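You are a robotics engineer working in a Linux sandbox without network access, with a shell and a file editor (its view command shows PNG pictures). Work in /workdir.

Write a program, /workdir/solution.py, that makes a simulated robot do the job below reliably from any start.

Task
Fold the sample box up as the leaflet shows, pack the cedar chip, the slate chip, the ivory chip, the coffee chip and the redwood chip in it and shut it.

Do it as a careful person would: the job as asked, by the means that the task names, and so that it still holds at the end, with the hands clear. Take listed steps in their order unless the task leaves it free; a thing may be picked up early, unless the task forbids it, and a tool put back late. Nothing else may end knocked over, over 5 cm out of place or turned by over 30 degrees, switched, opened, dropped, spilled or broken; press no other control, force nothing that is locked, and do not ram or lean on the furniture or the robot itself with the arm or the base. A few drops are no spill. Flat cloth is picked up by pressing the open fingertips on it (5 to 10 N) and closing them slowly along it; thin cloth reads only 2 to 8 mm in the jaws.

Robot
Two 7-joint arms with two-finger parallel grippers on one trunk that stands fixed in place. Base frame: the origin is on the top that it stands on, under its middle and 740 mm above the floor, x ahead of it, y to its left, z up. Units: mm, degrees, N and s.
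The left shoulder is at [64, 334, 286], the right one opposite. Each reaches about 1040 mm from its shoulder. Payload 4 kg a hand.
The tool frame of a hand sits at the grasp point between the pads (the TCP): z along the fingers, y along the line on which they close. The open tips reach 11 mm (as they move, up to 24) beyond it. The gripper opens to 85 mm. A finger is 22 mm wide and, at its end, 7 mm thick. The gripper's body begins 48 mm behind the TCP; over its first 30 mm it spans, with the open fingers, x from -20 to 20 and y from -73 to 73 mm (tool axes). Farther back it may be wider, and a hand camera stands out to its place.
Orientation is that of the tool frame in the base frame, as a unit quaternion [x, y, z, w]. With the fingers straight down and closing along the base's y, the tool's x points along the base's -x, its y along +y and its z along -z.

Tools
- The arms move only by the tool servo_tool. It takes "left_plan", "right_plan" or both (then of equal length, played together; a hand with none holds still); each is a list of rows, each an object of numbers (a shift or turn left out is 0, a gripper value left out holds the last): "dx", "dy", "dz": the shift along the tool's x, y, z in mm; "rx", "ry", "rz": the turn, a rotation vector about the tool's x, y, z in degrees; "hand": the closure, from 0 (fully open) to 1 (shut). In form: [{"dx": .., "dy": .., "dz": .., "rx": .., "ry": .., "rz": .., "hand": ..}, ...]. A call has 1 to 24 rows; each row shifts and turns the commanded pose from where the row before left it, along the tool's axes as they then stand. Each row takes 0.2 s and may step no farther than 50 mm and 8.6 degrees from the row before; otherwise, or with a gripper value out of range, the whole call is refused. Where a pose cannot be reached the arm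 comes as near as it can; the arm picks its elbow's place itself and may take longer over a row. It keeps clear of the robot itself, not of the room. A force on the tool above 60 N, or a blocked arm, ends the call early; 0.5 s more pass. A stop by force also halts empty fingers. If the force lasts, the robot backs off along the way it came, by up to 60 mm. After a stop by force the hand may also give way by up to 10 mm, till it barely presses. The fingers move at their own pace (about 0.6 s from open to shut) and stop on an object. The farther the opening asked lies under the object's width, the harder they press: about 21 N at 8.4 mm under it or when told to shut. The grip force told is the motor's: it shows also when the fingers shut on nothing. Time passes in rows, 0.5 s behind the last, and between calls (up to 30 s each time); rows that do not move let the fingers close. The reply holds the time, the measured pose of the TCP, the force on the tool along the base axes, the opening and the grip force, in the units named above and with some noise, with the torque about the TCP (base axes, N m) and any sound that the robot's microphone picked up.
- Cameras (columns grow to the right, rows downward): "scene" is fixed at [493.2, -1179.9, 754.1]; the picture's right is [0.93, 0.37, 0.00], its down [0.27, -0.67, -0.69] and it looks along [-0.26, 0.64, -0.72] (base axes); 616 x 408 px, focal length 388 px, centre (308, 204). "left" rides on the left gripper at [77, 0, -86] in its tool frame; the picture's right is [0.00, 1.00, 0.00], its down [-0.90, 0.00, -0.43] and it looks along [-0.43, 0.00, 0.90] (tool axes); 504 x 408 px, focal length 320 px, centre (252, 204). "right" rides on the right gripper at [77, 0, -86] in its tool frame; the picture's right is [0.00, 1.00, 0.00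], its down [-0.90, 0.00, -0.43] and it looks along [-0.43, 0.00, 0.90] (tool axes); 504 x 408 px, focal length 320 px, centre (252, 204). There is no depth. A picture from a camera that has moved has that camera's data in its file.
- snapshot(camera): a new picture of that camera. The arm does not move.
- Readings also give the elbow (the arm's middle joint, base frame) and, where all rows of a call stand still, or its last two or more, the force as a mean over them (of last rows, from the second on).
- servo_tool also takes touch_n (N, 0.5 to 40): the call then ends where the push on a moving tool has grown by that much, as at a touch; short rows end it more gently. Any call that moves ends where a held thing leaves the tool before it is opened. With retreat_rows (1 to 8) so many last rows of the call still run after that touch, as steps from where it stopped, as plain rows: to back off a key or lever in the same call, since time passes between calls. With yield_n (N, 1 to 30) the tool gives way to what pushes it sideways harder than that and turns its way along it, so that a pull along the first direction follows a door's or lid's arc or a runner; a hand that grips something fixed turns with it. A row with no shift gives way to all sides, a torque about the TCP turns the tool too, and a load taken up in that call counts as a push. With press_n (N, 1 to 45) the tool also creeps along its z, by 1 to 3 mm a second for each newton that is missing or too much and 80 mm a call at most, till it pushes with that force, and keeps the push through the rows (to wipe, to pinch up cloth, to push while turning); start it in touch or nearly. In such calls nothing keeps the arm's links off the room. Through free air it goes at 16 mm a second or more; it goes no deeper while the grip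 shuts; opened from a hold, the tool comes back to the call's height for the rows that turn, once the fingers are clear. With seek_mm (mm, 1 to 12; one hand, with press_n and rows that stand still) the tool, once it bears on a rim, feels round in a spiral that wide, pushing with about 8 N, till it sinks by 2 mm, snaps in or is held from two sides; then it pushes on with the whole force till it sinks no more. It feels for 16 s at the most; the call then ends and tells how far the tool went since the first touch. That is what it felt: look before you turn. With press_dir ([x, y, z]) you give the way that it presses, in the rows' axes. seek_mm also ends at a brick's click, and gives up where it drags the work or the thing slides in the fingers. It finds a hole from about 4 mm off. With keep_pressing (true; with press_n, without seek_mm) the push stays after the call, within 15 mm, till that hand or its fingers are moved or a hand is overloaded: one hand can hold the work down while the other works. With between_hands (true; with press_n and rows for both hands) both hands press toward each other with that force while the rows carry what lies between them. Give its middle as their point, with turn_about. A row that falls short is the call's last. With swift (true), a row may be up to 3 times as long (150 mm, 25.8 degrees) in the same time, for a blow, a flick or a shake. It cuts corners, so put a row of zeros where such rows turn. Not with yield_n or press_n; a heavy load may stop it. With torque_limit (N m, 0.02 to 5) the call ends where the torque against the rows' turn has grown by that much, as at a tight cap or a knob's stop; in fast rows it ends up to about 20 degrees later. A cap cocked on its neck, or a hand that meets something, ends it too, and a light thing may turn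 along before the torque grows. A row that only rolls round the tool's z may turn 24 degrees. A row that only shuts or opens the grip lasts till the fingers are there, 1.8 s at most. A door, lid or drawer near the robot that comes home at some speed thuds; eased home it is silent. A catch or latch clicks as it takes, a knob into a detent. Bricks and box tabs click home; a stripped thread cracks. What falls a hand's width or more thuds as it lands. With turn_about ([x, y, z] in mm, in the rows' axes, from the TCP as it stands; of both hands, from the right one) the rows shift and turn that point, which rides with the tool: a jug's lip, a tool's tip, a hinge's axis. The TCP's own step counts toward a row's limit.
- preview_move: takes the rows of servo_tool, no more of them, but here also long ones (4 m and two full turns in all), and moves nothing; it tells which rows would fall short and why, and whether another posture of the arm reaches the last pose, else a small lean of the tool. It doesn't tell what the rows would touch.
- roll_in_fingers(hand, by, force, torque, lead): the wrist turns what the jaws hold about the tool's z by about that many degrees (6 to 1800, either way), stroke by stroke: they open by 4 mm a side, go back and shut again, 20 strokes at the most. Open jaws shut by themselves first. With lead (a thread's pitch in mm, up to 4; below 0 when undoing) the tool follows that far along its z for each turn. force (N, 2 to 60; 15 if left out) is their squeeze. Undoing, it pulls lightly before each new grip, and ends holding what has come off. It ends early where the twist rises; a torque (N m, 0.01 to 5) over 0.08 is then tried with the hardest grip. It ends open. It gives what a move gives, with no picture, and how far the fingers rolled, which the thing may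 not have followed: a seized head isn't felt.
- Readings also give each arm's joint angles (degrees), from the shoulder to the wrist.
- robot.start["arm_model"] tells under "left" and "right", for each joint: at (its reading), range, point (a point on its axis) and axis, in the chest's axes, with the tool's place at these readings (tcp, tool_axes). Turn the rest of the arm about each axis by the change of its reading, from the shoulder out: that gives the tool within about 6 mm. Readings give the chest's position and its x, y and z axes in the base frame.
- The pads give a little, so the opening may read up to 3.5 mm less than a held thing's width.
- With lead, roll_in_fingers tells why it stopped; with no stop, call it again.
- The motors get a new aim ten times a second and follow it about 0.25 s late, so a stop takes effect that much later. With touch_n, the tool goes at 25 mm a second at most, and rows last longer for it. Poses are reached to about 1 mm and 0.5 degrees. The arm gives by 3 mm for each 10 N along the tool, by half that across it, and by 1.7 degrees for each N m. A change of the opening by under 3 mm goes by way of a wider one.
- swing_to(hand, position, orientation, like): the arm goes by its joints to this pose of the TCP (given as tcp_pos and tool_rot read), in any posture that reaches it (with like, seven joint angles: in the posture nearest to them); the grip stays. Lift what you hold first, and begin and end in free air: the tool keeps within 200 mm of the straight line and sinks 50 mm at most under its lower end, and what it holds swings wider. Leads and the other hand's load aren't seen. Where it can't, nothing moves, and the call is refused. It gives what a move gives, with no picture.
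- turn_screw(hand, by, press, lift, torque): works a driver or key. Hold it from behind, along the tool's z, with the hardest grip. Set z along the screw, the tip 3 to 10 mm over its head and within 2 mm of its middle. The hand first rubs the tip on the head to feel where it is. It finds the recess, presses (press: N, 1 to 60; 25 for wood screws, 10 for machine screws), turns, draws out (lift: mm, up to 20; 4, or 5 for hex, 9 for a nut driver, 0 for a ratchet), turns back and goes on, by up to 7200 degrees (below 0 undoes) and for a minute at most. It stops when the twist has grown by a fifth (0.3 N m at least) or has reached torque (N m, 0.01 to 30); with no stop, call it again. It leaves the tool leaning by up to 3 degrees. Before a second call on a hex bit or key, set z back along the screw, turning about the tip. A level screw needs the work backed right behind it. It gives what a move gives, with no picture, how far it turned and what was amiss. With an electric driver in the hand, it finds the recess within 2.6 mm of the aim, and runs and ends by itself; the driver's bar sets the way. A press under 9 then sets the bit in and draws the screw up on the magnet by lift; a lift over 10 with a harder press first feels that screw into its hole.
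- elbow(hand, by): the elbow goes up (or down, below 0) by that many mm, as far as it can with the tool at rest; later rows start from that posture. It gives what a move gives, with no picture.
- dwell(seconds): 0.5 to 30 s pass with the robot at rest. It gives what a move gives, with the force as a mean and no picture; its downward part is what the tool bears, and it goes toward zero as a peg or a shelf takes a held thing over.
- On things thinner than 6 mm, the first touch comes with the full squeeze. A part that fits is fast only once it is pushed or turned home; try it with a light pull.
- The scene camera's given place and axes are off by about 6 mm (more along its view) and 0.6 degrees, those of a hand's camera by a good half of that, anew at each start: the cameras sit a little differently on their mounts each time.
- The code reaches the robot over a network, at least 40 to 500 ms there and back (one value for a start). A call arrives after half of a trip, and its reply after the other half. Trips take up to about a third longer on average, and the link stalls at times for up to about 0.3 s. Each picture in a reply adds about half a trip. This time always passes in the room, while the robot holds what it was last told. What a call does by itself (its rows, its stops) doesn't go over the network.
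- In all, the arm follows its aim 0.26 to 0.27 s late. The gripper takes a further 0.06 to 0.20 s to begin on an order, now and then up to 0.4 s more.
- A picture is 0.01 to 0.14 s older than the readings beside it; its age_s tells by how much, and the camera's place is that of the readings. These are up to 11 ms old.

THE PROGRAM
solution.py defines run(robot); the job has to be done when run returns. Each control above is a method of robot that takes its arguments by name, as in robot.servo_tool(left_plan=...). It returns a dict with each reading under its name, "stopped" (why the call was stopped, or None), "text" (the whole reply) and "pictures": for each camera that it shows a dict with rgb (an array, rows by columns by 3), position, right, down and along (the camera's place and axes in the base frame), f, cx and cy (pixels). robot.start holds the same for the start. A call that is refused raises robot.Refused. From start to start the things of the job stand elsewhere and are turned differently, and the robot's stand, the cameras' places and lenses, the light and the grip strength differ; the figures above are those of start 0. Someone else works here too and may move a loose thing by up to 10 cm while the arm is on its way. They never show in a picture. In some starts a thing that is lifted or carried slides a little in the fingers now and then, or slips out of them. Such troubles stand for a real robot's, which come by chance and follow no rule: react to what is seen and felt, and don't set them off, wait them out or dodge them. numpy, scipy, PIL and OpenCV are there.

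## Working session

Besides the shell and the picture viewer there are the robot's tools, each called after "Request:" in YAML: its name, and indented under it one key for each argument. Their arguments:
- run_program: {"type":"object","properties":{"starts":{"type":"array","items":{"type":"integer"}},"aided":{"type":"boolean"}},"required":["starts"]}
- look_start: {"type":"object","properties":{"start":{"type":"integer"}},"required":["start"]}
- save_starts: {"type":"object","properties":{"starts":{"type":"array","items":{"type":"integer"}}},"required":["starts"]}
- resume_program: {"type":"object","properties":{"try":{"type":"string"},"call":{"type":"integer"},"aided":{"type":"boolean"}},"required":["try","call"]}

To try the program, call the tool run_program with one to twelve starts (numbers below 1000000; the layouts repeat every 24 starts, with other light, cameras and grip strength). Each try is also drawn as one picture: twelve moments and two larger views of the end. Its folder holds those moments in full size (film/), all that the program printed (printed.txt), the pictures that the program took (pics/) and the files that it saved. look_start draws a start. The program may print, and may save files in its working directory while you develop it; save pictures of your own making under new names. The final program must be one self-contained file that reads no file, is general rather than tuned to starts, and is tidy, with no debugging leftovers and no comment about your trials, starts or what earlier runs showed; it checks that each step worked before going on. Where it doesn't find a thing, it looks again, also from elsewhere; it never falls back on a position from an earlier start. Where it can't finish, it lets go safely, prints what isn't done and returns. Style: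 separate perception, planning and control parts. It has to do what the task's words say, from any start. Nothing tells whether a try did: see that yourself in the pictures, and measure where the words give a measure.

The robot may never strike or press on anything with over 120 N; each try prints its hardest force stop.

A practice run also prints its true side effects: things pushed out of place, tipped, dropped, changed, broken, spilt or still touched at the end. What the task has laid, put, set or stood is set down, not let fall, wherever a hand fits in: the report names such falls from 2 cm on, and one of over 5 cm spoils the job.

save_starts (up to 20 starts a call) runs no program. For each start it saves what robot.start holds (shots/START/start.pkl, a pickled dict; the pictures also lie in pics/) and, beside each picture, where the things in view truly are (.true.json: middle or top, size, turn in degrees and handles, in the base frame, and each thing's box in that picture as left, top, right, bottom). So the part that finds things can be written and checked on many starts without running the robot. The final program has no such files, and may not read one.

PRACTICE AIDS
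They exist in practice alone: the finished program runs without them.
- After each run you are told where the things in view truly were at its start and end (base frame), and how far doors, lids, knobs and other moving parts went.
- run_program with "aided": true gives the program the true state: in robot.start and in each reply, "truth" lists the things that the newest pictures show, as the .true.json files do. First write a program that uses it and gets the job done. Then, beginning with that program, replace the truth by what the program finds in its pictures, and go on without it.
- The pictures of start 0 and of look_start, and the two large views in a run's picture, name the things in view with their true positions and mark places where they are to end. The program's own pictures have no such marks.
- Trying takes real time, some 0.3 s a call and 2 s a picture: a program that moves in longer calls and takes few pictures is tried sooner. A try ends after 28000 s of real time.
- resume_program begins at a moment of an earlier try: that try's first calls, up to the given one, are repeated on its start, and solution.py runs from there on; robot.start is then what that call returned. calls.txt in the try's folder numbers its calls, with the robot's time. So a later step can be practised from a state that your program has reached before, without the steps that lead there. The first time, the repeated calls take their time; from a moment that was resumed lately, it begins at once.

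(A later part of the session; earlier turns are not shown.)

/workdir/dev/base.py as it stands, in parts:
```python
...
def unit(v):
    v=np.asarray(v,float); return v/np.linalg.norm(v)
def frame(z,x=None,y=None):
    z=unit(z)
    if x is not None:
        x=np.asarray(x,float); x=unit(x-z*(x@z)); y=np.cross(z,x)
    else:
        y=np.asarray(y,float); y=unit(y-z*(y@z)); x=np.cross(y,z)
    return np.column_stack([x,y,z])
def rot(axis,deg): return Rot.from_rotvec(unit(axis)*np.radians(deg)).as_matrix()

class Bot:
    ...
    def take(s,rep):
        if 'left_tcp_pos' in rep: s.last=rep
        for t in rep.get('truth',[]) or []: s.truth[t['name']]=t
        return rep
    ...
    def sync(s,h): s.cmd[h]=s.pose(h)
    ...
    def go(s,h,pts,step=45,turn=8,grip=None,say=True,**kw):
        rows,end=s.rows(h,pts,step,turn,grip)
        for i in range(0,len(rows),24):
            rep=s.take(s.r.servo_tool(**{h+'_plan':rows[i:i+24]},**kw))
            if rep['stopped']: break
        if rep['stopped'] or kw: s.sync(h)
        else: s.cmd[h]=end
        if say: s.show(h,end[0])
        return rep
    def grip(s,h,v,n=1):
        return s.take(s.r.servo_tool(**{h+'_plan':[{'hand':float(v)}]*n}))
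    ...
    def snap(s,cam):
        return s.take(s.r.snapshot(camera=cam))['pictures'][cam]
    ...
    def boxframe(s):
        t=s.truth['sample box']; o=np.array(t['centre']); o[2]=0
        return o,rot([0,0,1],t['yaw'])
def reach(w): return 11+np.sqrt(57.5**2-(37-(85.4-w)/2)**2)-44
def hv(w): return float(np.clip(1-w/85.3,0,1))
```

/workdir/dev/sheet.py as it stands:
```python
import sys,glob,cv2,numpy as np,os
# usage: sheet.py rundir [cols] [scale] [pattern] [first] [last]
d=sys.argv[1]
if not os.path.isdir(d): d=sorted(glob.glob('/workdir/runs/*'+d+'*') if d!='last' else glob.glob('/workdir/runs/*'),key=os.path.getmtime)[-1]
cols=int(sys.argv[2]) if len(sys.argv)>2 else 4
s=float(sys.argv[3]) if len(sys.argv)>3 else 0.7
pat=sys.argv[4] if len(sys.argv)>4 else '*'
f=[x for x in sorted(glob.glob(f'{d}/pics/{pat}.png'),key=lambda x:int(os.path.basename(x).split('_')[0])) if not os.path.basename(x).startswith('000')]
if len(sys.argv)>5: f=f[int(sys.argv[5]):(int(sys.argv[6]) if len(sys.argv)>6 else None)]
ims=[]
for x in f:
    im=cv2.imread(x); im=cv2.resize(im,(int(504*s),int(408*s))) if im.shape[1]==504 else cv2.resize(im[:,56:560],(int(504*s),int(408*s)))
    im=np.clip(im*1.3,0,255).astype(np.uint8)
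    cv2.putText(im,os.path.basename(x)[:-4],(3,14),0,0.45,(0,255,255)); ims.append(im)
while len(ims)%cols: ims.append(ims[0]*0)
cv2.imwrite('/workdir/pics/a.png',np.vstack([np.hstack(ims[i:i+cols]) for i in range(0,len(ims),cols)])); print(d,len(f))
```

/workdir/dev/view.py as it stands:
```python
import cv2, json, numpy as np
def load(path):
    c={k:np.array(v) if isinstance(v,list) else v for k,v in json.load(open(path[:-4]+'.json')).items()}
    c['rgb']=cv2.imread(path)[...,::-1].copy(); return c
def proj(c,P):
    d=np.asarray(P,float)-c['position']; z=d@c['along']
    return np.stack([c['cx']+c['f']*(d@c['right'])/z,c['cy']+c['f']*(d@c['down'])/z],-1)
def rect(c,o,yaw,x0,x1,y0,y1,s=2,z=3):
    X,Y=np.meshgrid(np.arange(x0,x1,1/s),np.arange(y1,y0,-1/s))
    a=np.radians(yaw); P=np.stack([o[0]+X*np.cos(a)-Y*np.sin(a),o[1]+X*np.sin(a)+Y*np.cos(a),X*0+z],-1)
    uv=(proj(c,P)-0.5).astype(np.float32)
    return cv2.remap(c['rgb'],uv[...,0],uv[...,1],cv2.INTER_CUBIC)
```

Request:
run_program:
  starts: [22]
  aided: true

```text
start 22: the program ran to its end; ended at 32 s after 17 calls; force stops 0; side effects: sample box is still touched; picture: runs/014_start22/film.png
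truly, at the start (base frame, mm): sample box middle [581.0, -249.0, 2.0], turned -167.0 degrees; cedar chip middle [143.0, -159.0, 10.0], turned 21.0 degrees; sample box inside top [582.0, -251.0, 3.0], turned -167.0 degrees; slate chip middle [407.0, 106.0, 10.0], turned 13.0 degrees; ivory chip middle [317.0, -210.0, 10.0], turned 143.0 degrees; coffee chip middle [295.0, -42.0, 10.0], turned 17.0 degrees; redwood chip middle [429.0, -11.0, 10.0], turned -131.0 degrees; sample box right lid wing middle [506.0, -491.0, 2.0], turned to 0.0 degrees (shut 90.0, open 0.0); sample box right back ear middle [473.0, -386.0, 2.0], turned to 0.0 degrees (shut 90.0, open 0.0); leaflet middle [290.0, -567.0, 133.0], turned 137.0 degrees; sample box lid middle [628.0, -460.0, 2.0], turned to 0.0 degrees (shut 90.0, open 0.0); sample box back wall middle [605.0, -357.0, 2.0], turned to -0.0 degrees (shut 90.0, open 0.0); sample box lid flap middle [650.0, -559.0, 2.0], turned to 0.0 degrees (shut 90.0, open 0.0); sample box inner wall middle [545.0, -88.0, 2.0], turned to -0.0 degrees (shut 90.0, open 0.0); sample box right side middle [449.0, -279.0, 2.0], turned to 0.0 degrees (shut 90.0, open 0.0); sample box wall top middle [551.0, -114.0, 2.0], turned to -0.0 degrees (shut 90.0, open 0.0)
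truly, at the end (base frame, mm): sample box middle [593.0, -253.0, 2.0], turned -168.0 degrees; cedar chip middle [143.0, -159.0, 10.0], turned 21.0 degrees; sample box inside top [593.0, -254.0, 3.0], turned -168.0 degrees; slate chip middle [407.0, 106.0, 10.0], turned 13.0 degrees; ivory chip middle [317.0, -210.0, 10.0], turned 143.0 degrees; coffee chip middle [295.0, -42.0, 10.0], turned 17.0 degrees; redwood chip middle [429.0, -11.0, 10.0], turned -131.0 degrees; sample box right side middle [460.0, -280.0, 2.0], turned to 0.0 degrees (shut 90.0, open 0.0); sample box front wall middle [570.0, -144.0, 2.0], turned to 0.0 degrees (shut 90.0, open 0.0); sample box right front ear middle [437.0, -170.0, 2.0], turned to 0.2 degrees (shut 90.0, open 0.0); sample box right back ear middle [483.0, -388.0, 2.0], turned to 0.8 degrees (shut 90.0, open 0.0); sample box back wall middle [616.0, -361.0, 2.0], turned to 0.0 degrees (shut 90.0, open 0.0); sample box left side middle [726.0, -225.0, 2.0], turned to 0.2 degrees (shut 90.0, open 0.0); sample box wall top middle [565.0, -118.0, 2.0], turned to -0.0 degrees (shut 90.0, open 0.0); sample box inner wall middle [559.0, -91.0, 2.0], turned to -0.0 degrees (shut 90.0, open 0.0); sample box left front ear middle [703.0, -115.0, 2.0], turned to 0.2 degrees (shut 90.0, open 0.0)
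truly, parts that move: sample box right lid wing turns from 90 (shut) to 0 (open) degrees: 0 at the start, 0 to 0 on the way, 0 at the end; sample box right back ear turns from 90 (shut) to 0 (open) degrees: 0 at the start, 0 to 0.8 on the way, 0.8 at the end; sample box lid turns from 90 (shut) to 0 (open) degrees: 0 at the start, 0 to 0 on the way, 0 at the end; sample box back wall turns from 90 (shut) to 0 (open) degrees: -0 at the start, -0 to -0 on the way, 0 at the end; sample box lid flap turns from 90 (shut) to 0 (open) degrees: 0 at the start, 0 to 0 on the way, 0 at the end; sample box inner wall turns from 90 (shut) to 0 (open) degrees: -0 at the start, -0 to -0 on the way, -0 at the end; sample box right side turns from 90 (shut) to 0 (open) degrees: 0 at the start, 0 to 0.2 on the way, 0 at the end; sample box wall top turns from 90 (shut) to 0 (open) degrees: -0 at the start, -0 to -0 on the way, -0 at the end
left t 4.6 p [595.8, -238.3, 39.4] err [-0.1  0.9  2. ] F [1.1, 0.4, -0.2] w 0.0 stop None
left t 8.0 p [600.9, -242.9, 27.6] err [ 5.  -3.7 24.2] F [-4.7, 4.7, 24.7] w 0.0 stop None
down w 60.4 F [0.7 0.7] [163.5   0.3] side 0.1 box [-4.  6.] hold 24.2
43.5 -0.8
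41.0 3.7
38.5 6.2
36.0 6.5
33.5 7.6
31.0 10.0
28.5 9.3
26.0 2.6
10 w 59.8 F [ 0.2 -0.2] [138.1   8. ] side 0.0 box [-11.   7.] hold 21.2
```

```bash
cd /workdir; cat > dev/e4.py <<'EOF'
np.set_printoptions(suppress=True)
def run(robot):
    b=Bot(robot); h='right'; name='sample box right side'
    def setup():
        global o,B,W,R0
        o,B=b.boxframe()
        W=lambda *p:o+B@np.array(p,float)
        R0=frame([0,0,-1],y=B[:,0])
    def pose(tip,lean,w,back=7):
        R=rot(B[:,1],-lean)@R0
        return tip-R@np.array([0,-w/2-back,reach(w)]),R
    def st(tag,cam='right'):
        L=b.last; F=B.T@np.array(L[h+'_force']); b.snap(cam); T=b.truth
        p,R=b.pose(h); w=L[h+'_width']
        tips=[(B.T@(p+R@[0,s*w/2,reach(w)]-o))[[0,2]].round(1) for s in (-1,1)]
        a=T.get(name,{}).get('now')
        print(tag,'w',w,'gf',L[h+'_gripper_force'],'F',F[[0,2]].round(1),*tips,'side',a,'box',(B.T@(T['sample box']['centre']-o))[:2].round()[0])
        return a
    th0=0
    for k in range(3):
        setup(); w=83
        e=111.5+48*np.cos(np.radians(th0))+1.5*np.sin(np.radians(th0))
        x=e+2.5-w-7; z=-3
        b.go(h,[pose(W(x,0,60),-2,w),pose(W(x,0,12),-2,w)],grip=hv(w),say=False)
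        b.go(h,[pose(W(x,0,z),-2,w)]*3,step=3,say=False)
        b.grip(h,hv(40),3); st('pinch')
        w1=b.last[h+'_width']; x+=(w-w1)/2; z-=4
        prev=0
        for a in (4,10,14,18,21,24,27):
            F=B.T@np.array(b.last[h+'_force']); w1=b.last[h+'_width']
            x+=F[0]/4*0.7
            if a>4: z+=(F[2]-25)/2.6*0.7
            b.go(h,[pose(W(x,0,z),a,w1)]*4,turn=3,say=False); t=st(a)
            if t<prev: break
            prev=t
        p,R=b.cmd[h]
        b.go(h,[(p+[0,0,8],R),(p+[0,0,20],R)],step=8,grip=hv(84),say=False)
        b.go(h,[(p+[0,0,60],R)],say=False); th0=st('up')
        if th0>50: break
EOF
cat dev/base.py dev/e4.py > solution.py
```

```text
(no output)
```

Request:
run_program:
  starts: [22]
  aided: true

```text
start 22: the program ran to its end; ended at 49 s after 47 calls; force stops 1, the hardest at 60 N; side effects: none; picture: runs/015_start22/film.png
truly, at the start (base frame, mm): sample box middle [581.0, -249.0, 2.0], turned -167.0 degrees; cedar chip middle [143.0, -159.0, 10.0], turned 21.0 degrees; sample box inside top [582.0, -251.0, 3.0], turned -167.0 degrees; slate chip middle [407.0, 106.0, 10.0], turned 13.0 degrees; ivory chip middle [317.0, -210.0, 10.0], turned 143.0 degrees; coffee chip middle [295.0, -42.0, 10.0], turned 17.0 degrees; redwood chip middle [429.0, -11.0, 10.0], turned -131.0 degrees; sample box right lid wing middle [506.0, -491.0, 2.0], turned to 0.0 degrees (shut 90.0, open 0.0); sample box right back ear middle [473.0, -386.0, 2.0], turned to 0.0 degrees (shut 90.0, open 0.0); leaflet middle [290.0, -567.0, 133.0], turned 137.0 degrees; sample box lid middle [628.0, -460.0, 2.0], turned to 0.0 degrees (shut 90.0, open 0.0); sample box back wall middle [605.0, -357.0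, 2.0], turned to -0.0 degrees (shut 90.0, open 0.0); sample box lid flap middle [650.0, -559.0, 2.0], turned to 0.0 degrees (shut 90.0, open 0.0); sample box inner wall middle [545.0, -88.0, 2.0], turned to -0.0 degrees (shut 90.0, open 0.0); sample box right side middle [449.0, -279.0, 2.0], turned to 0.0 degrees (shut 90.0, open 0.0); sample box wall top middle [551.0, -114.0, 2.0], turned to -0.0 degrees (shut 90.0, open 0.0)
truly, at the end (base frame, mm): sample box middle [625.0, -242.0, 2.0], turned -169.0 degrees; cedar chip middle [143.0, -159.0, 10.0], turned 21.0 degrees; sample box inside top [626.0, -244.0, 3.0], turned -169.0 degrees; slate chip middle [407.0, 106.0, 10.0], turned 13.0 degrees; ivory chip middle [317.0, -210.0, 10.0], turned 143.0 degrees; coffee chip middle [295.0, -42.0, 10.0], turned 17.0 degrees; redwood chip middle [429.0, -11.0, 10.0], turned -131.0 degrees; sample box right side middle [493.0, -268.0, 8.0], turned to 15.3 degrees (shut 90.0, open 0.0); sample box right front ear middle [472.0, -158.0, 8.0], turned to 0.1 degrees (shut 90.0, open 0.0); sample box right back ear middle [515.0, -376.0, 8.0], turned to 0.3 degrees (shut 90.0, open 0.0); sample box front wall middle [604.0, -134.0, 2.0], turned to 0.1 degrees (shut 90.0, open 0.0); sample box back wall middle [647.0, -351.0, 2.0], turned to 0.0 degrees (shut 90.0, open 0.0); sample box wall top middle [599.0, -107.0, 2.0], turned to -0.0 degrees (shut 90.0, open 0.0); sample box inner wall middle [593.0, -80.0, 2.0], turned to -0.0 degrees (shut 90.0, open 0.0); sample box right lid wing middle [545.0, -482.0, 2.0], turned to 0.1 degrees (shut 90.0, open 0.0); sample box lid middle [667.0, -454.0, 2.0], turned to -0.0 degrees (shut 90.0, open 0.0)
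truly, parts that move: sample box right lid wing turns from 90 (shut) to 0 (open) degrees: 0 at the start, 0 to 0.1 on the way, 0.1 at the end; sample box right back ear turns from 90 (shut) to 0 (open) degrees: 0 at the start, 0 to 0.4 on the way, 0.3 at the end; sample box lid turns from 90 (shut) to 0 (open) degrees: 0 at the start, -0.1 to 0 on the way, -0 at the end; sample box back wall turns from 90 (shut) to 0 (open) degrees: -0 at the start, -0 to 0.2 on the way, 0 at the end; sample box lid flap turns from 90 (shut) to 0 (open) degrees: 0 at the start, 0 to 0 on the way, 0 at the end; sample box inner wall turns from 90 (shut) to 0 (open) degrees: -0 at the start, -0 to -0 on the way, -0 at the end; sample box right side turns from 90 (shut) to 0 (open) degrees: 0 at the start, 0 to 37.5 on the way, 15.3 at the end; sample box wall top turns from 90 (shut) to 0 (open) degrees: -0 at the start, -0 to -0 on the way, -0 at the end
pinch w 70.4 gf 21.5 F [10.8 26.7] [85.8  2.4] [156.2  -0.1] side 0.5 box -3.0
4 w 57.5 gf 3.4 F [2.6 7.2] [91.   2.4] [148.5   0.4] side 1.4 box -11.0
10 w 49.3 gf 9.1 F [ 7.8 20.2] [93.5 -8.4] [142.    0.7] side -0.0 box -21.0
up w 84.0 gf 0.1 F [-0.3  0.4] [70.9 54.1] [153.4  69.7] side 0.0 box -24.0
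pinch w 75.5 gf 20.3 F [ 8.5 24.5] [82.2  2.3] [157.7  -0.1] side 0.0 box -1.0
4 w 75.4 gf 18.8 F [ 7.7 22.1] [82.   2.3] [157.3   6. ] side 7.5 box -1.0
10 w 74.0 gf 21.2 F [ 5.  23.2] [82.2  2.4] [155.4  13.2] side 16.6 box -1.0
14 w 71.0 gf 18.7 F [ 5.3 24.2] [84.7  2.8] [153.9  18.5] side 22.9 box -1.0
18 w 42.8 gf 0.2 F [0.9 2.5] [98.5 -6.1] [139.3   7. ] side 6.6 box 5.0
up w 83.8 gf 0.1 F [0.5 0.4] [76.6 57.2] [156.5  82.5] side 6.7 box 5.0
pinch w 67.1 gf 22.9 F [11.7 26.9] [88.3  2.3] [155.3  -0. ] side 7.7 box -3.0
4 w 51.7 gf 23.4 F [10.1 25.9] [96.   2.1] [147.6   4.4] side 14.9 box -10.0
10 w 45.6 gf 11.6 F [ 7.7 20.3] [93.6  2.7] [138.5  10.1] side 21.1 box -19.0
14 w 46.3 gf 12.5 F [ 7.  19.7] [90.9  2.5] [136.   13.3] side 25.0 box -21.0
18 w 46.4 gf 12.5 F [ 5.9 21.2] [90.5  2.4] [134.9  15.9] side 28.3 box -22.0
21 w 45.8 gf 12.4 F [ 3.6 21.4] [90.8  2.5] [133.8  18.2] side 31.4 box -22.0
24 w 44.5 gf 11.9 F [ 1.9 21.3] [91.4  2.9] [132.4  20.3] side 34.6 box -22.0
27 w 47.3 gf 13.6 F [ 3.5 23. ] [89.5  2.5] [132.   23.3] side 37.5 box -22.0
up w 83.9 gf 0.1 F [ 0.4 -0.6] [73.5 51.4] [148.2  89.7] side 15.3 box -25.0
```

```bash
cd /workdir; tail -2 runs/015_start22/calls.txt; cat > dev/e5.py <<'EOF'
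np.set_printoptions(suppress=True)
def run(robot):
    b=Bot(robot); h='right'; name='sample box right side'
    b.snap('right')
    def setup():
        global o,B,W,R0
        o,B=b.boxframe()
        W=lambda *p:o+B@np.array(p,float)
        R0=frame([0,0,-1],y=B[:,0])
    setup()
    def st(tag,cam='right'):
        L=b.take(robot.dwell(seconds=1)); F=B.T@np.array(L[h+'_force']); M=B.T@np.array(L[h+'_moment']); b.snap(cam); T=b.truth
        a=T.get(name,{}).get('now')
        print(tag,'w',L[h+'_width'],'F',F[[0,2]].round(1),'M',M[1].round(2),'side',a,'box',(B.T@(T['sample box']['centre']-o)).round(),T['sample box']['tilt'])
        return a
    d=unit([0.7,-0.7,0]); z=d*np.sin(0.75)+np.array([0,0,-np.cos(0.75)])
    RL=frame(z,x=[0,0,1])
    tipL=np.array([-11,0,24.0])
    b.go('left',[(W(-40,-40,120)-RL@tipL,RL),(W(-40,-40,12)-RL@tipL,RL)],grip=1)
    b.go('left',[(W(-40,-40,-8)-RL@tipL,RL)]*3,step=3)
    def gp(a,r=21,w=30,dx=0,dz=0):
        R=rot(B[:,1],90-a)@R0
        return W(111.5+dx,0,1.5+dz)-R@np.array([0,0,reach(w)+r]),R
    b.go(h,[gp(45,dx=32,dz=60),gp(45,dx=32),gp(45,dx=32)],grip=hv(30),say=False)
    b.go(h,[gp(45)],step=5,say=False); st('under')
    b.grip(h,1,3); st('grip')
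    p,R=b.cmd['left']; b.go('left',[(p+[0,0,40],R),(p+[-150,200,200],R)],say=False)
    a0=45
    for th in (60,90,105,120,135):
        b.go(h,[gp(a) for a in np.linspace(a0,th,6)[1:]]+[gp(th)],say=False); t=st(th)
        back=0.62*th
        b.go(h,[gp(a) for a in np.linspace(th,max(45,th-30),4)[1:]],say=False); st('back')
        b.grip(h,hv(50),3); t=st('free')
        a0=max(45,t); setup()
        b.go(h,[gp(a0,w=50)],say=False); b.grip(h,1,3)
    b.grip(h,hv(50),3); st('free')
    b.take(robot.dwell(seconds=30)); st('30s')
    b.take(robot.dwell(seconds=30)); st('60s'); b.snap('scene')
EOF
cat dev/base.py dev/e5.py > solution.py
```

```text
46 48.5 s servo_tool
47 48.6 s snapshot
```

Request:
resume_program:
  try: "runs/015_start22"
  call: 47
  aided: true

```text
start 22: the program ran to its end; ended at 218 s after 76 calls; force stops 1, the hardest at 60 N; side effects: none; picture: runs/016_start22/film.png
truly, at the start (base frame, mm): sample box middle [581.0, -249.0, 2.0], turned -167.0 degrees; cedar chip middle [143.0, -159.0, 10.0], turned 21.0 degrees; sample box inside top [582.0, -251.0, 3.0], turned -167.0 degrees; slate chip middle [407.0, 106.0, 10.0], turned 13.0 degrees; ivory chip middle [317.0, -210.0, 10.0], turned 143.0 degrees; coffee chip middle [295.0, -42.0, 10.0], turned 17.0 degrees; redwood chip middle [429.0, -11.0, 10.0], turned -131.0 degrees; sample box right lid wing middle [506.0, -491.0, 2.0], turned to 0.0 degrees (shut 90.0, open 0.0); sample box right back ear middle [473.0, -386.0, 2.0], turned to 0.0 degrees (shut 90.0, open 0.0); leaflet middle [290.0, -567.0, 133.0], turned 137.0 degrees; sample box lid middle [628.0, -460.0, 2.0], turned to 0.0 degrees (shut 90.0, open 0.0); sample box back wall middle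 [605.0, -357.0, 2.0], turned to -0.0 degrees (shut 90.0, open 0.0); sample box lid flap middle [650.0, -559.0, 2.0], turned to 0.0 degrees (shut 90.0, open 0.0); sample box inner wall middle [545.0, -88.0, 2.0], turned to -0.0 degrees (shut 90.0, open 0.0); sample box right side middle [449.0, -279.0, 2.0], turned to 0.0 degrees (shut 90.0, open 0.0); sample box wall top middle [551.0, -114.0, 2.0], turned to -0.0 degrees (shut 90.0, open 0.0)
truly, at the end (base frame, mm): sample box middle [627.0, -243.0, 2.0], turned -169.0 degrees; cedar chip middle [143.0, -159.0, 10.0], turned 21.0 degrees; sample box inside top [627.0, -245.0, 3.0], turned -169.0 degrees; slate chip middle [407.0, 106.0, 10.0], turned 13.0 degrees; ivory chip middle [317.0, -210.0, 10.0], turned 143.0 degrees; coffee chip middle [295.0, -42.0, 10.0], turned 17.0 degrees; redwood chip middle [429.0, -11.0, 10.0], turned -131.0 degrees; sample box right side middle [495.0, -269.0, 8.0], turned to 15.3 degrees (shut 90.0, open 0.0); sample box right back ear middle [516.0, -377.0, 8.0], turned to 0.3 degrees (shut 90.0, open 0.0); sample box right front ear middle [473.0, -159.0, 8.0], turned to 0.1 degrees (shut 90.0, open 0.0); sample box back wall middle [648.0, -352.0, 2.0], turned to 0.0 degrees (shut 90.0, open 0.0); sample box front wall middle [606.0, -134.0, 2.0], turned to 0.1 degrees (shut 90.0, open 0.0); sample box wall top middle [600.0, -107.0, 2.0], turned to -0.0 degrees (shut 90.0, open 0.0); sample box inner wall middle [595.0, -81.0, 2.0], turned to -0.0 degrees (shut 90.0, open 0.0); sample box right lid wing middle [546.0, -483.0, 2.0], turned to 0.1 degrees (shut 90.0, open 0.0); sample box lid middle [668.0, -455.0, 2.0], turned to -0.0 degrees (shut 90.0, open 0.0)
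truly, parts that move: sample box right lid wing turns from 90 (shut) to 0 (open) degrees: 0 at the start, 0 to 0.1 on the way, 0.1 at the end; sample box right back ear turns from 90 (shut) to 0 (open) degrees: 0 at the start, 0 to 0.4 on the way, 0.3 at the end; sample box lid turns from 90 (shut) to 0 (open) degrees: 0 at the start, -0.1 to 0 on the way, -0 at the end; sample box back wall turns from 90 (shut) to 0 (open) degrees: -0 at the start, -0 to 0.2 on the way, 0 at the end; sample box lid flap turns from 90 (shut) to 0 (open) degrees: 0 at the start, 0 to 0 on the way, 0 at the end; sample box inner wall turns from 90 (shut) to 0 (open) degrees: -0 at the start, -0 to -0 on the way, -0 at the end; sample box right side turns from 90 (shut) to 0 (open) degrees: 0 at the start, 0 to 37.5 on the way, 15.3 at the end; sample box wall top turns from 90 (shut) to 0 (open) degrees: -0 at the start, -0 to -0 on the way, -0 at the end
left t 53.8 p [648.4, -187.6, 35.4] err [-2.4  1.6 -1.7] F [-0.5, -0.4, -0.5] w 0.1 stop None
left t 56.2 p [652.2, -191.0, 27.6] err [ 1.4 -1.8 10.5] F [-3.4, 1.7, 11.4] w 0.1 stop None
under w 30.5 F [-0.1  1.1] M -0.01 side 15.3 box [-2.  2.  2.] 0
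grip w 0.0 F [0.3 0.7] M 0.02 side 15.3 box [-2.  2.  2.] 0
60 w 0.0 F [-0.3 -0.5] M 0.03 side 15.3 box [-2.  1.  2.] 0
back w 0.0 F [-0.6 -0.3] M -0.0 side 15.3 box [-2.  1.  2.] 0
free w 49.4 F [0. 0.] M -0.02 side 15.3 box [-2.  1.  2.] 0
90 w 0.1 F [0.4 0.5] M -0.01 side 15.3 box [0. 0. 2.] 0
back w 0.1 F [-0.1  1. ] M 0.0 side 15.3 box [0. 0. 2.] 0
free w 50.1 F [-0.  -0.5] M 0.02 side 15.3 box [0. 0. 2.] 0
105 w 0.0 F [ 0.4 -0.3] M -0.05 side 15.3 box [0. 0. 2.] 0
back w 0.0 F [-1.   0.3] M 0.0 side 15.3 box [0. 0. 2.] 0
free w 49.6 F [-0.6  0. ] M 0.03 side 15.3 box [0. 0. 2.] 0
120 w 0.0 F [ 0.7 -0.7] M 0.0 side 15.3 box [0. 0. 2.] 0
back w 0.0 F [-0.1  0. ] M 0.01 side 15.3 box [0. 0. 2.] 0
free w 49.7 F [-0.4 -0.4] M -0.01 side 15.3 box [0. 0. 2.] 0
135 w 0.0 F [ 0.3 -0.1] M 0.01 side 15.3 box [0. 0. 2.] 0
back w 0.0 F [ 0.5 -0.8] M -0.01 side 15.3 box [0. 0. 2.] 0
free w 49.6 F [-0.1 -0.1] M -0.02 side 15.3 box [0. 0. 2.] 0
free w 50.0 F [ 0.1 -0.1] M 0.0 side 15.3 box [0. 0. 2.] 0
30s w 50.0 F [-0.1  0. ] M -0.02 side 15.3 box [0. 0. 2.] 0
60s w 50.0 F [0.4 0.7] M 0.0 side 15.3 box [0. 0. 2.] 0
```

```bash
cd /workdir; python3 dev/sheet.py last 4 0.8 '*' 0 4; ls runs/016_start22/film | head -20; ls runs/016_start22/pics | head -20
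```

```text
/workdir/runs/016_start22 4
00_0s.png
01_17s.png
02_28s.png
03_45s.png
04_59s.png
05_75s.png
06_88s.png
07_108s.png
08_121s.png
09_145s.png
10_184s.png
11_218s.png
056_right.json
056_right.png
057_right.json
057_right.png
065_right.json
065_right.png
069_right.json
069_right.png
074_right.json
074_right.png
078_right.json
078_right.png
081_right.json
081_right.png
087_right.json
087_right.png
091_right.json
091_right.png
094_right.json
094_right.png
```

View /workdir/runs/016_start22/film.png

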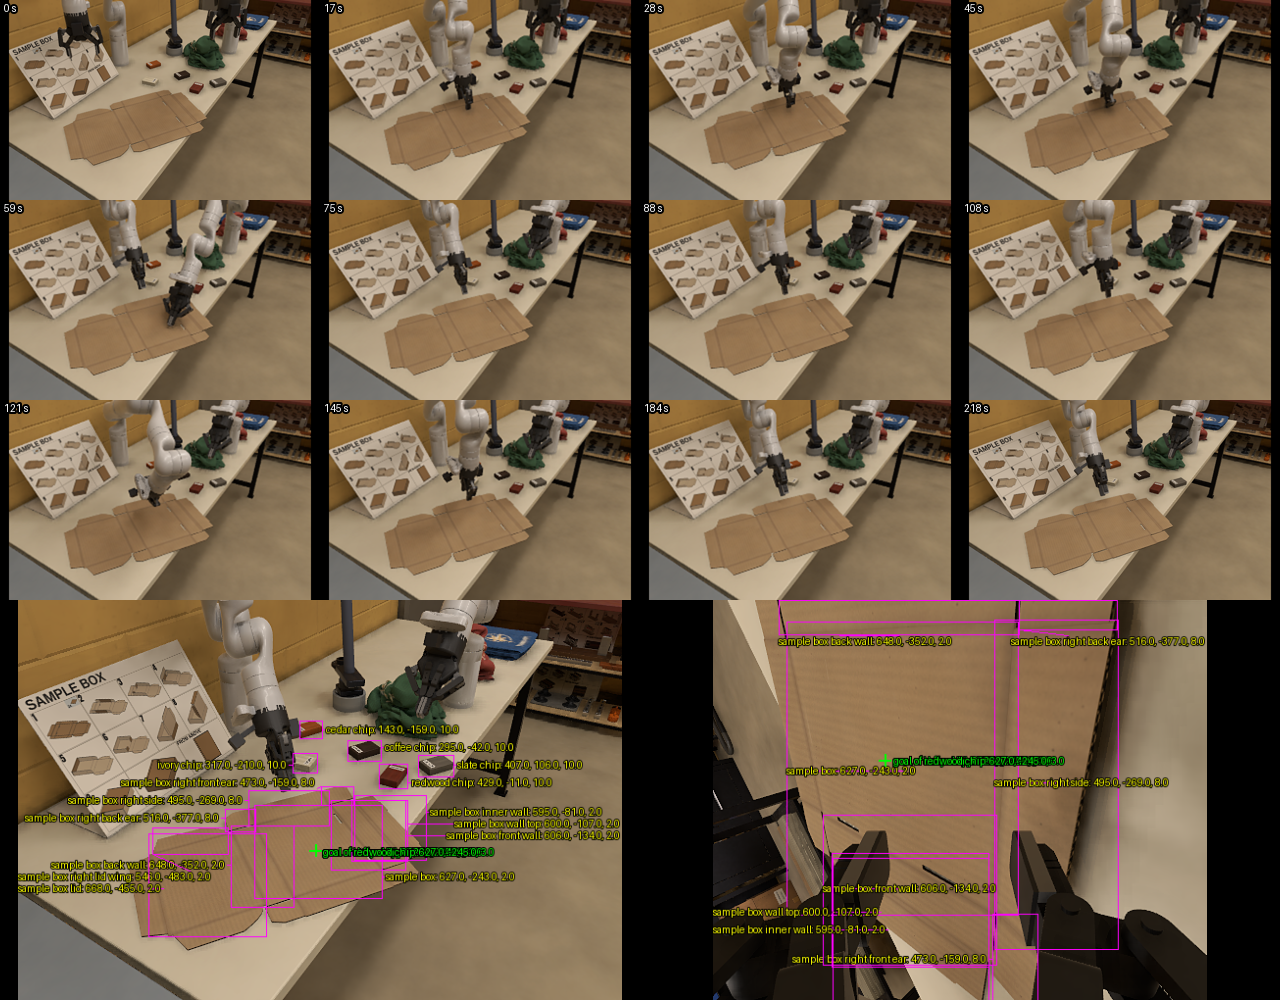

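```bash
cd /workdir; python3 - <<'EOF'
s=open('dev/base.py').read()
s=s.replace("""            if rep['stopped']: break
        if rep['stopped'] or kw: s.sync(h)
""","""            short=[l for l in rep['text'].split('\\n') if 'out of reach' in l or 'short by' in l]
            if short: print('SHORT',short); raise SystemExit
            if rep['stopped']: print('STOP',rep['stopped'][:80]); break
        if rep['stopped'] or kw: s.sync(h)
""")
open('dev/base.py','w').write(s)
s=open('dev/e5.py').read()
s=s.replace("h='right'; name","h='left'; name").replace("cam='right'","cam='left'")
a=s.index("    d=unit("); c=s.index("    def gp(")
s=s[:a]+"    b.go('right',[(b.cmd['right'][0]+[0,0,150],None),([450,-650,300],frame([0,0,-1],x=[-1,0,0]))])\n"+s[c:]
s=s.replace("    p,R=b.cmd['left']; b.go('left',[(p+[0,0,40],R),(p+[-150,200,200],R)],say=False)\n","")
s=s.replace("R=rot(B[:,1],90-a)@R0\n        return W(111.5+dx,0,1.5+dz)-R@np.array([0,0,reach(w)+r]),R","R=rot(B[:,1],90-a)@R0\n        tip=W(111.5+dx,0,1.5+dz)-R[:,2]*(r+3)\n        R=R@rot([0,1,0],PITCH)\n        return tip-R[:,2]*reach(w),R")
s=s.replace("R0=frame([0,0,-1],y=B[:,0])","R0=frame([0,0,-1],y=B[:,0])")
s="PITCH=-25\n"+s
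s=s.replace("[gp(45,dx=32,dz=60)","[gp(45,dx=32,dz=160),gp(45,dx=32,dz=60)")
open('dev/e5.py','w').write(s)
EOF
cat dev/base.py dev/e5.py > solution.py
```

```text
(no output)
```

Request:
resume_program:
  try: "runs/015_start22"
  call: 47
  aided: true

```text
start 22: the program ran to its end; ended at 57 s after 3 calls; force stops 0; side effects: none; picture: runs/017_start22/film.png
truly, at the start (base frame, mm): sample box middle [581.0, -249.0, 2.0], turned -167.0 degrees; cedar chip middle [143.0, -159.0, 10.0], turned 21.0 degrees; sample box inside top [582.0, -251.0, 3.0], turned -167.0 degrees; slate chip middle [407.0, 106.0, 10.0], turned 13.0 degrees; ivory chip middle [317.0, -210.0, 10.0], turned 143.0 degrees; coffee chip middle [295.0, -42.0, 10.0], turned 17.0 degrees; redwood chip middle [429.0, -11.0, 10.0], turned -131.0 degrees; sample box right lid wing middle [506.0, -491.0, 2.0], turned to 0.0 degrees (shut 90.0, open 0.0); sample box right back ear middle [473.0, -386.0, 2.0], turned to 0.0 degrees (shut 90.0, open 0.0); leaflet middle [290.0, -567.0, 133.0], turned 137.0 degrees; sample box lid middle [628.0, -460.0, 2.0], turned to 0.0 degrees (shut 90.0, open 0.0); sample box back wall middle [605.0, -357.0, 2.0], turned to -0.0 degrees (shut 90.0, open 0.0); sample box lid flap middle [650.0, -559.0, 2.0], turned to 0.0 degrees (shut 90.0, open 0.0); sample box inner wall middle [545.0, -88.0, 2.0], turned to -0.0 degrees (shut 90.0, open 0.0); sample box right side middle [449.0, -279.0, 2.0], turned to 0.0 degrees (shut 90.0, open 0.0); sample box wall top middle [551.0, -114.0, 2.0], turned to -0.0 degrees (shut 90.0, open 0.0)
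truly, at the end (base frame, mm): sample box middle [625.0, -242.0, 2.0], turned -169.0 degrees; cedar chip middle [143.0, -159.0, 10.0], turned 21.0 degrees; sample box inside top [626.0, -244.0, 3.0], turned -169.0 degrees; slate chip middle [407.0, 106.0, 10.0], turned 13.0 degrees; ivory chip middle [317.0, -210.0, 10.0], turned 143.0 degrees; coffee chip middle [295.0, -42.0, 10.0], turned 17.0 degrees; redwood chip middle [429.0, -11.0, 10.0], turned -131.0 degrees; sample box right side middle [493.0, -268.0, 8.0], turned to 15.3 degrees (shut 90.0, open 0.0); sample box right front ear middle [472.0, -158.0, 8.0], turned to 0.1 degrees (shut 90.0, open 0.0); sample box right back ear middle [515.0, -376.0, 8.0], turned to 0.3 degrees (shut 90.0, open 0.0); sample box front wall middle [604.0, -134.0, 2.0], turned to 0.1 degrees (shut 90.0, open 0.0); sample box wall top middle [599.0, -107.0, 2.0], turned to -0.0 degrees (shut 90.0, open 0.0); leaflet middle [290.0, -567.0, 133.0], turned 137.0 degrees; sample box inner wall middle [593.0, -80.0, 2.0], turned to -0.0 degrees (shut 90.0, open 0.0); sample box back wall middle [647.0, -351.0, 2.0], turned to 0.0 degrees (shut 90.0, open 0.0); sample box right lid wing middle [545.0, -482.0, 2.0], turned to 0.1 degrees (shut 90.0, open 0.0)
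truly, parts that move: sample box right lid wing turns from 90 (shut) to 0 (open) degrees: 0 at the start, 0 to 0.1 on the way, 0.1 at the end; sample box right back ear turns from 90 (shut) to 0 (open) degrees: 0 at the start, 0 to 0.3 on the way, 0.3 at the end; sample box lid turns from 90 (shut) to 0 (open) degrees: 0 at the start, 0 to 0 on the way, -0 at the end; sample box back wall turns from 90 (shut) to 0 (open) degrees: -0 at the start, -0 to -0 on the way, 0 at the end; sample box lid flap turns from 90 (shut) to 0 (open) degrees: 0 at the start, 0 to 0 on the way, -0 at the end; sample box inner wall turns from 90 (shut) to 0 (open) degrees: -0 at the start, -0 to -0 on the way, -0 at the end; sample box right side turns from 90 (shut) to 0 (open) degrees: 0 at the start, 0 to 15.3 on the way, 15.3 at the end; sample box wall top turns from 90 (shut) to 0 (open) degrees: -0 at the start, -0 to -0 on the way, -0 at the end
right t 53.2 p [452.0, -650.6, 298.1] err [ 2.  -0.6 -1.9] F [0.2, 0.6, 0.1] w 84.0 stop None
SHORT ['left hand out of reach, approached as far as the arm can: row 13 (row 13: joint 4 at its end (1 is at the shoulder); short by 10.0 mm and 4.0 degrees)']
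```

```bash
cd /workdir; sed -i 's/^PITCH=-25/PITCH=30/; s/(r+3)/(r+5)/' dev/e5.py; cat dev/base.py dev/e5.py > solution.py
```

```text
(no output)
```

Request:
resume_program:
  try: "runs/015_start22"
  call: 47
  aided: true

```text
start 22: the program ran to its end; ended at 125 s after 54 calls; force stops 0; side effects: sample box right side is still touched; picture: runs/018_start22/film.png
truly, at the start (base frame, mm): sample box middle [581.0, -249.0, 2.0], turned -167.0 degrees; cedar chip middle [143.0, -159.0, 10.0], turned 21.0 degrees; sample box inside top [582.0, -251.0, 3.0], turned -167.0 degrees; slate chip middle [407.0, 106.0, 10.0], turned 13.0 degrees; ivory chip middle [317.0, -210.0, 10.0], turned 143.0 degrees; coffee chip middle [295.0, -42.0, 10.0], turned 17.0 degrees; redwood chip middle [429.0, -11.0, 10.0], turned -131.0 degrees; sample box right lid wing middle [506.0, -491.0, 2.0], turned to 0.0 degrees (shut 90.0, open 0.0); sample box right back ear middle [473.0, -386.0, 2.0], turned to 0.0 degrees (shut 90.0, open 0.0); leaflet middle [290.0, -567.0, 133.0], turned 137.0 degrees; sample box lid middle [628.0, -460.0, 2.0], turned to 0.0 degrees (shut 90.0, open 0.0); sample box back wall middle [605.0, -357.0, 2.0], turned to -0.0 degrees (shut 90.0, open 0.0); sample box lid flap middle [650.0, -559.0, 2.0], turned to 0.0 degrees (shut 90.0, open 0.0); sample box inner wall middle [545.0, -88.0, 2.0], turned to -0.0 degrees (shut 90.0, open 0.0); sample box right side middle [449.0, -279.0, 2.0], turned to 0.0 degrees (shut 90.0, open 0.0); sample box wall top middle [551.0, -114.0, 2.0], turned to -0.0 degrees (shut 90.0, open 0.0)
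truly, at the end (base frame, mm): sample box middle [668.0, -229.0, 2.0], turned -167.0 degrees; cedar chip middle [143.0, -159.0, 10.0], turned 21.0 degrees; sample box inside top [668.0, -230.0, 3.0], turned -167.0 degrees; slate chip middle [407.0, 106.0, 10.0], turned 13.0 degrees; ivory chip middle [317.0, -210.0, 10.0], turned 143.0 degrees; coffee chip middle [295.0, -42.0, 10.0], turned 17.0 degrees; redwood chip middle [429.0, -11.0, 10.0], turned -131.0 degrees; sample box right side middle [572.0, -251.0, 23.0], turned to 121.9 degrees (shut 90.0, open 0.0); sample box right front ear middle [546.0, -142.0, 22.0], turned to 0.1 degrees (shut 90.0, open 0.0); sample box right back ear middle [597.0, -359.0, 22.0], turned to 0.3 degrees (shut 90.0, open 0.0); sample box front wall middle [642.0, -121.0, 2.0], turned to 0.1 degrees (shut 90.0, open 0.0); sample box back wall middle [694.0, -336.0, 2.0], turned to -0.2 degrees (shut 90.0, open 0.0); sample box wall top middle [636.0, -94.0, 2.0], turned to 0.1 degrees (shut 90.0, open 0.0); sample box inner wall middle [630.0, -68.0, 2.0], turned to 0.1 degrees (shut 90.0, open 0.0); sample box left side middle [800.0, -197.0, 2.0], turned to 0.5 degrees (shut 90.0, open 0.0); sample box right lid wing middle [597.0, -471.0, 2.0], turned to 0.1 degrees (shut 90.0, open 0.0)
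truly, parts that move: sample box right lid wing turns from 90 (shut) to 0 (open) degrees: 0 at the start, 0 to 0.2 on the way, 0.1 at the end; sample box right back ear turns from 90 (shut) to 0 (open) degrees: 0 at the start, 0 to 0.3 on the way, 0.3 at the end; sample box lid turns from 90 (shut) to 0 (open) degrees: 0 at the start, 0 to 0 on the way, -0 at the end; sample box back wall turns from 90 (shut) to 0 (open) degrees: -0 at the start, -0.2 to 0.1 on the way, -0.2 at the end; sample box lid flap turns from 90 (shut) to 0 (open) degrees: 0 at the start, 0 to 0 on the way, -0 at the end; sample box inner wall turns from 90 (shut) to 0 (open) degrees: -0 at the start, -0 to 0.1 on the way, 0.1 at the end; sample box right side turns from 90 (shut) to 0 (open) degrees: 0 at the start, 0 to 121.9 on the way, 121.9 at the end; sample box wall top turns from 90 (shut) to 0 (open) degrees: -0 at the start, -0 to 0.1 on the way, 0.1 at the end
right t 53.1 p [452.4, -650.5, 298.6] err [ 2.4 -0.5 -1.4] F [0.3, 0.2, 0.0] w 84.0 stop None
under w 29.8 F [0.3 0.1] M 0.03 side 15.3 box [-13.   2.   2.] 0
grip w 5.6 F [-1.   2.9] M 0.28 side 27.1 box [-19.   2.   2.] 0
60 w 7.4 F [-0.2  0.7] M 0.28 side 34.1 box [-21.   0.   2.] 0
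back w 6.0 F [-0.7  1.3] M 0.2 side 24.6 box [-21.  -1.   2.] 0
free w 50.8 F [0.3 1.8] M -0.02 side 17.1 box [-21.  -1.   2.] 0
90 w 9.3 F [ 2.  11.4] M 0.33 side 60.0 box [-20.   1.   2.] 0
back w 6.8 F [-0.6  5.1] M 0.3 side 39.3 box [-18.  -0.   2.] 0
free w 50.4 F [0.  0.1] M 0.01 side 30.2 box [-20.   0.   2.] 0
105 w 2.7 F [0.1 4.2] M 0.1 side 104.5 box [ 1. -2.  2.] 0
back w 2.7 F [0.4 4.9] M 0.13 side 74.4 box [-0. -2.  2.] 0
free w 50.0 F [-0.1 -0.2] M -0.01 side 56.0 box [-1. -2.  2.] 0
120 w 2.8 F [-0.7  1.9] M 0.11 side 119.4 box [-0. -2.  2.] 0
back w 3.2 F [1.  0.2] M 0.08 side 89.6 box [0. 0. 2.] 0
free w 49.9 F [-0.   0.3] M -0.04 side 65.6 box [-2. -1.  2.] 0
SHORT ['left hand out of reach, approached as far as the arm can: row 9 (row 9: joint 4 at its end (1 is at the shoulder); short by 5.0 mm and 5.0 degrees)']
```

```bash
cd /workdir
python3 -c "
import sys; sys.path.insert(0,'dev')
from view import *
out=[]
for i in range(24):
    c=load(f'shots/{i}/pics/000_scene.png')
    s=0.2
    sgn=1 if i in (4,17) else -1
    y0,y1=(-1150,450) if sgn<0 else (-450,1150)
    im=rect(c,(0,0),0,-300,850,y0,y1,s=s,z=0)[:320,:230].copy()
    P=lambda x,y:(int((x+300)*s),int((y1-y)*s))
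    for y in (330,-330):
        cv2.circle(im,P(60,y),9,(255,0,0),-1)
    cv2.circle(im,P(60,330*sgn),int(255*s),(255,0,0),1)
    cv2.circle(im,P(60,-330*sgn),int(720*s),(0,0,255),1)
    cv2.circle(im,P(60,-330*sgn),int(950*s),(0,255,255),1)
    cv2.putText(im,str(i),(3,15),0,0.6,(255,255,0),2)
    out.append(im)
cv2.imwrite('pics/a.png',np.vstack([np.hstack(out[r*8:r*8+8]) for r in range(3)])[...,::-1])
"
```

```text
(no output)
```

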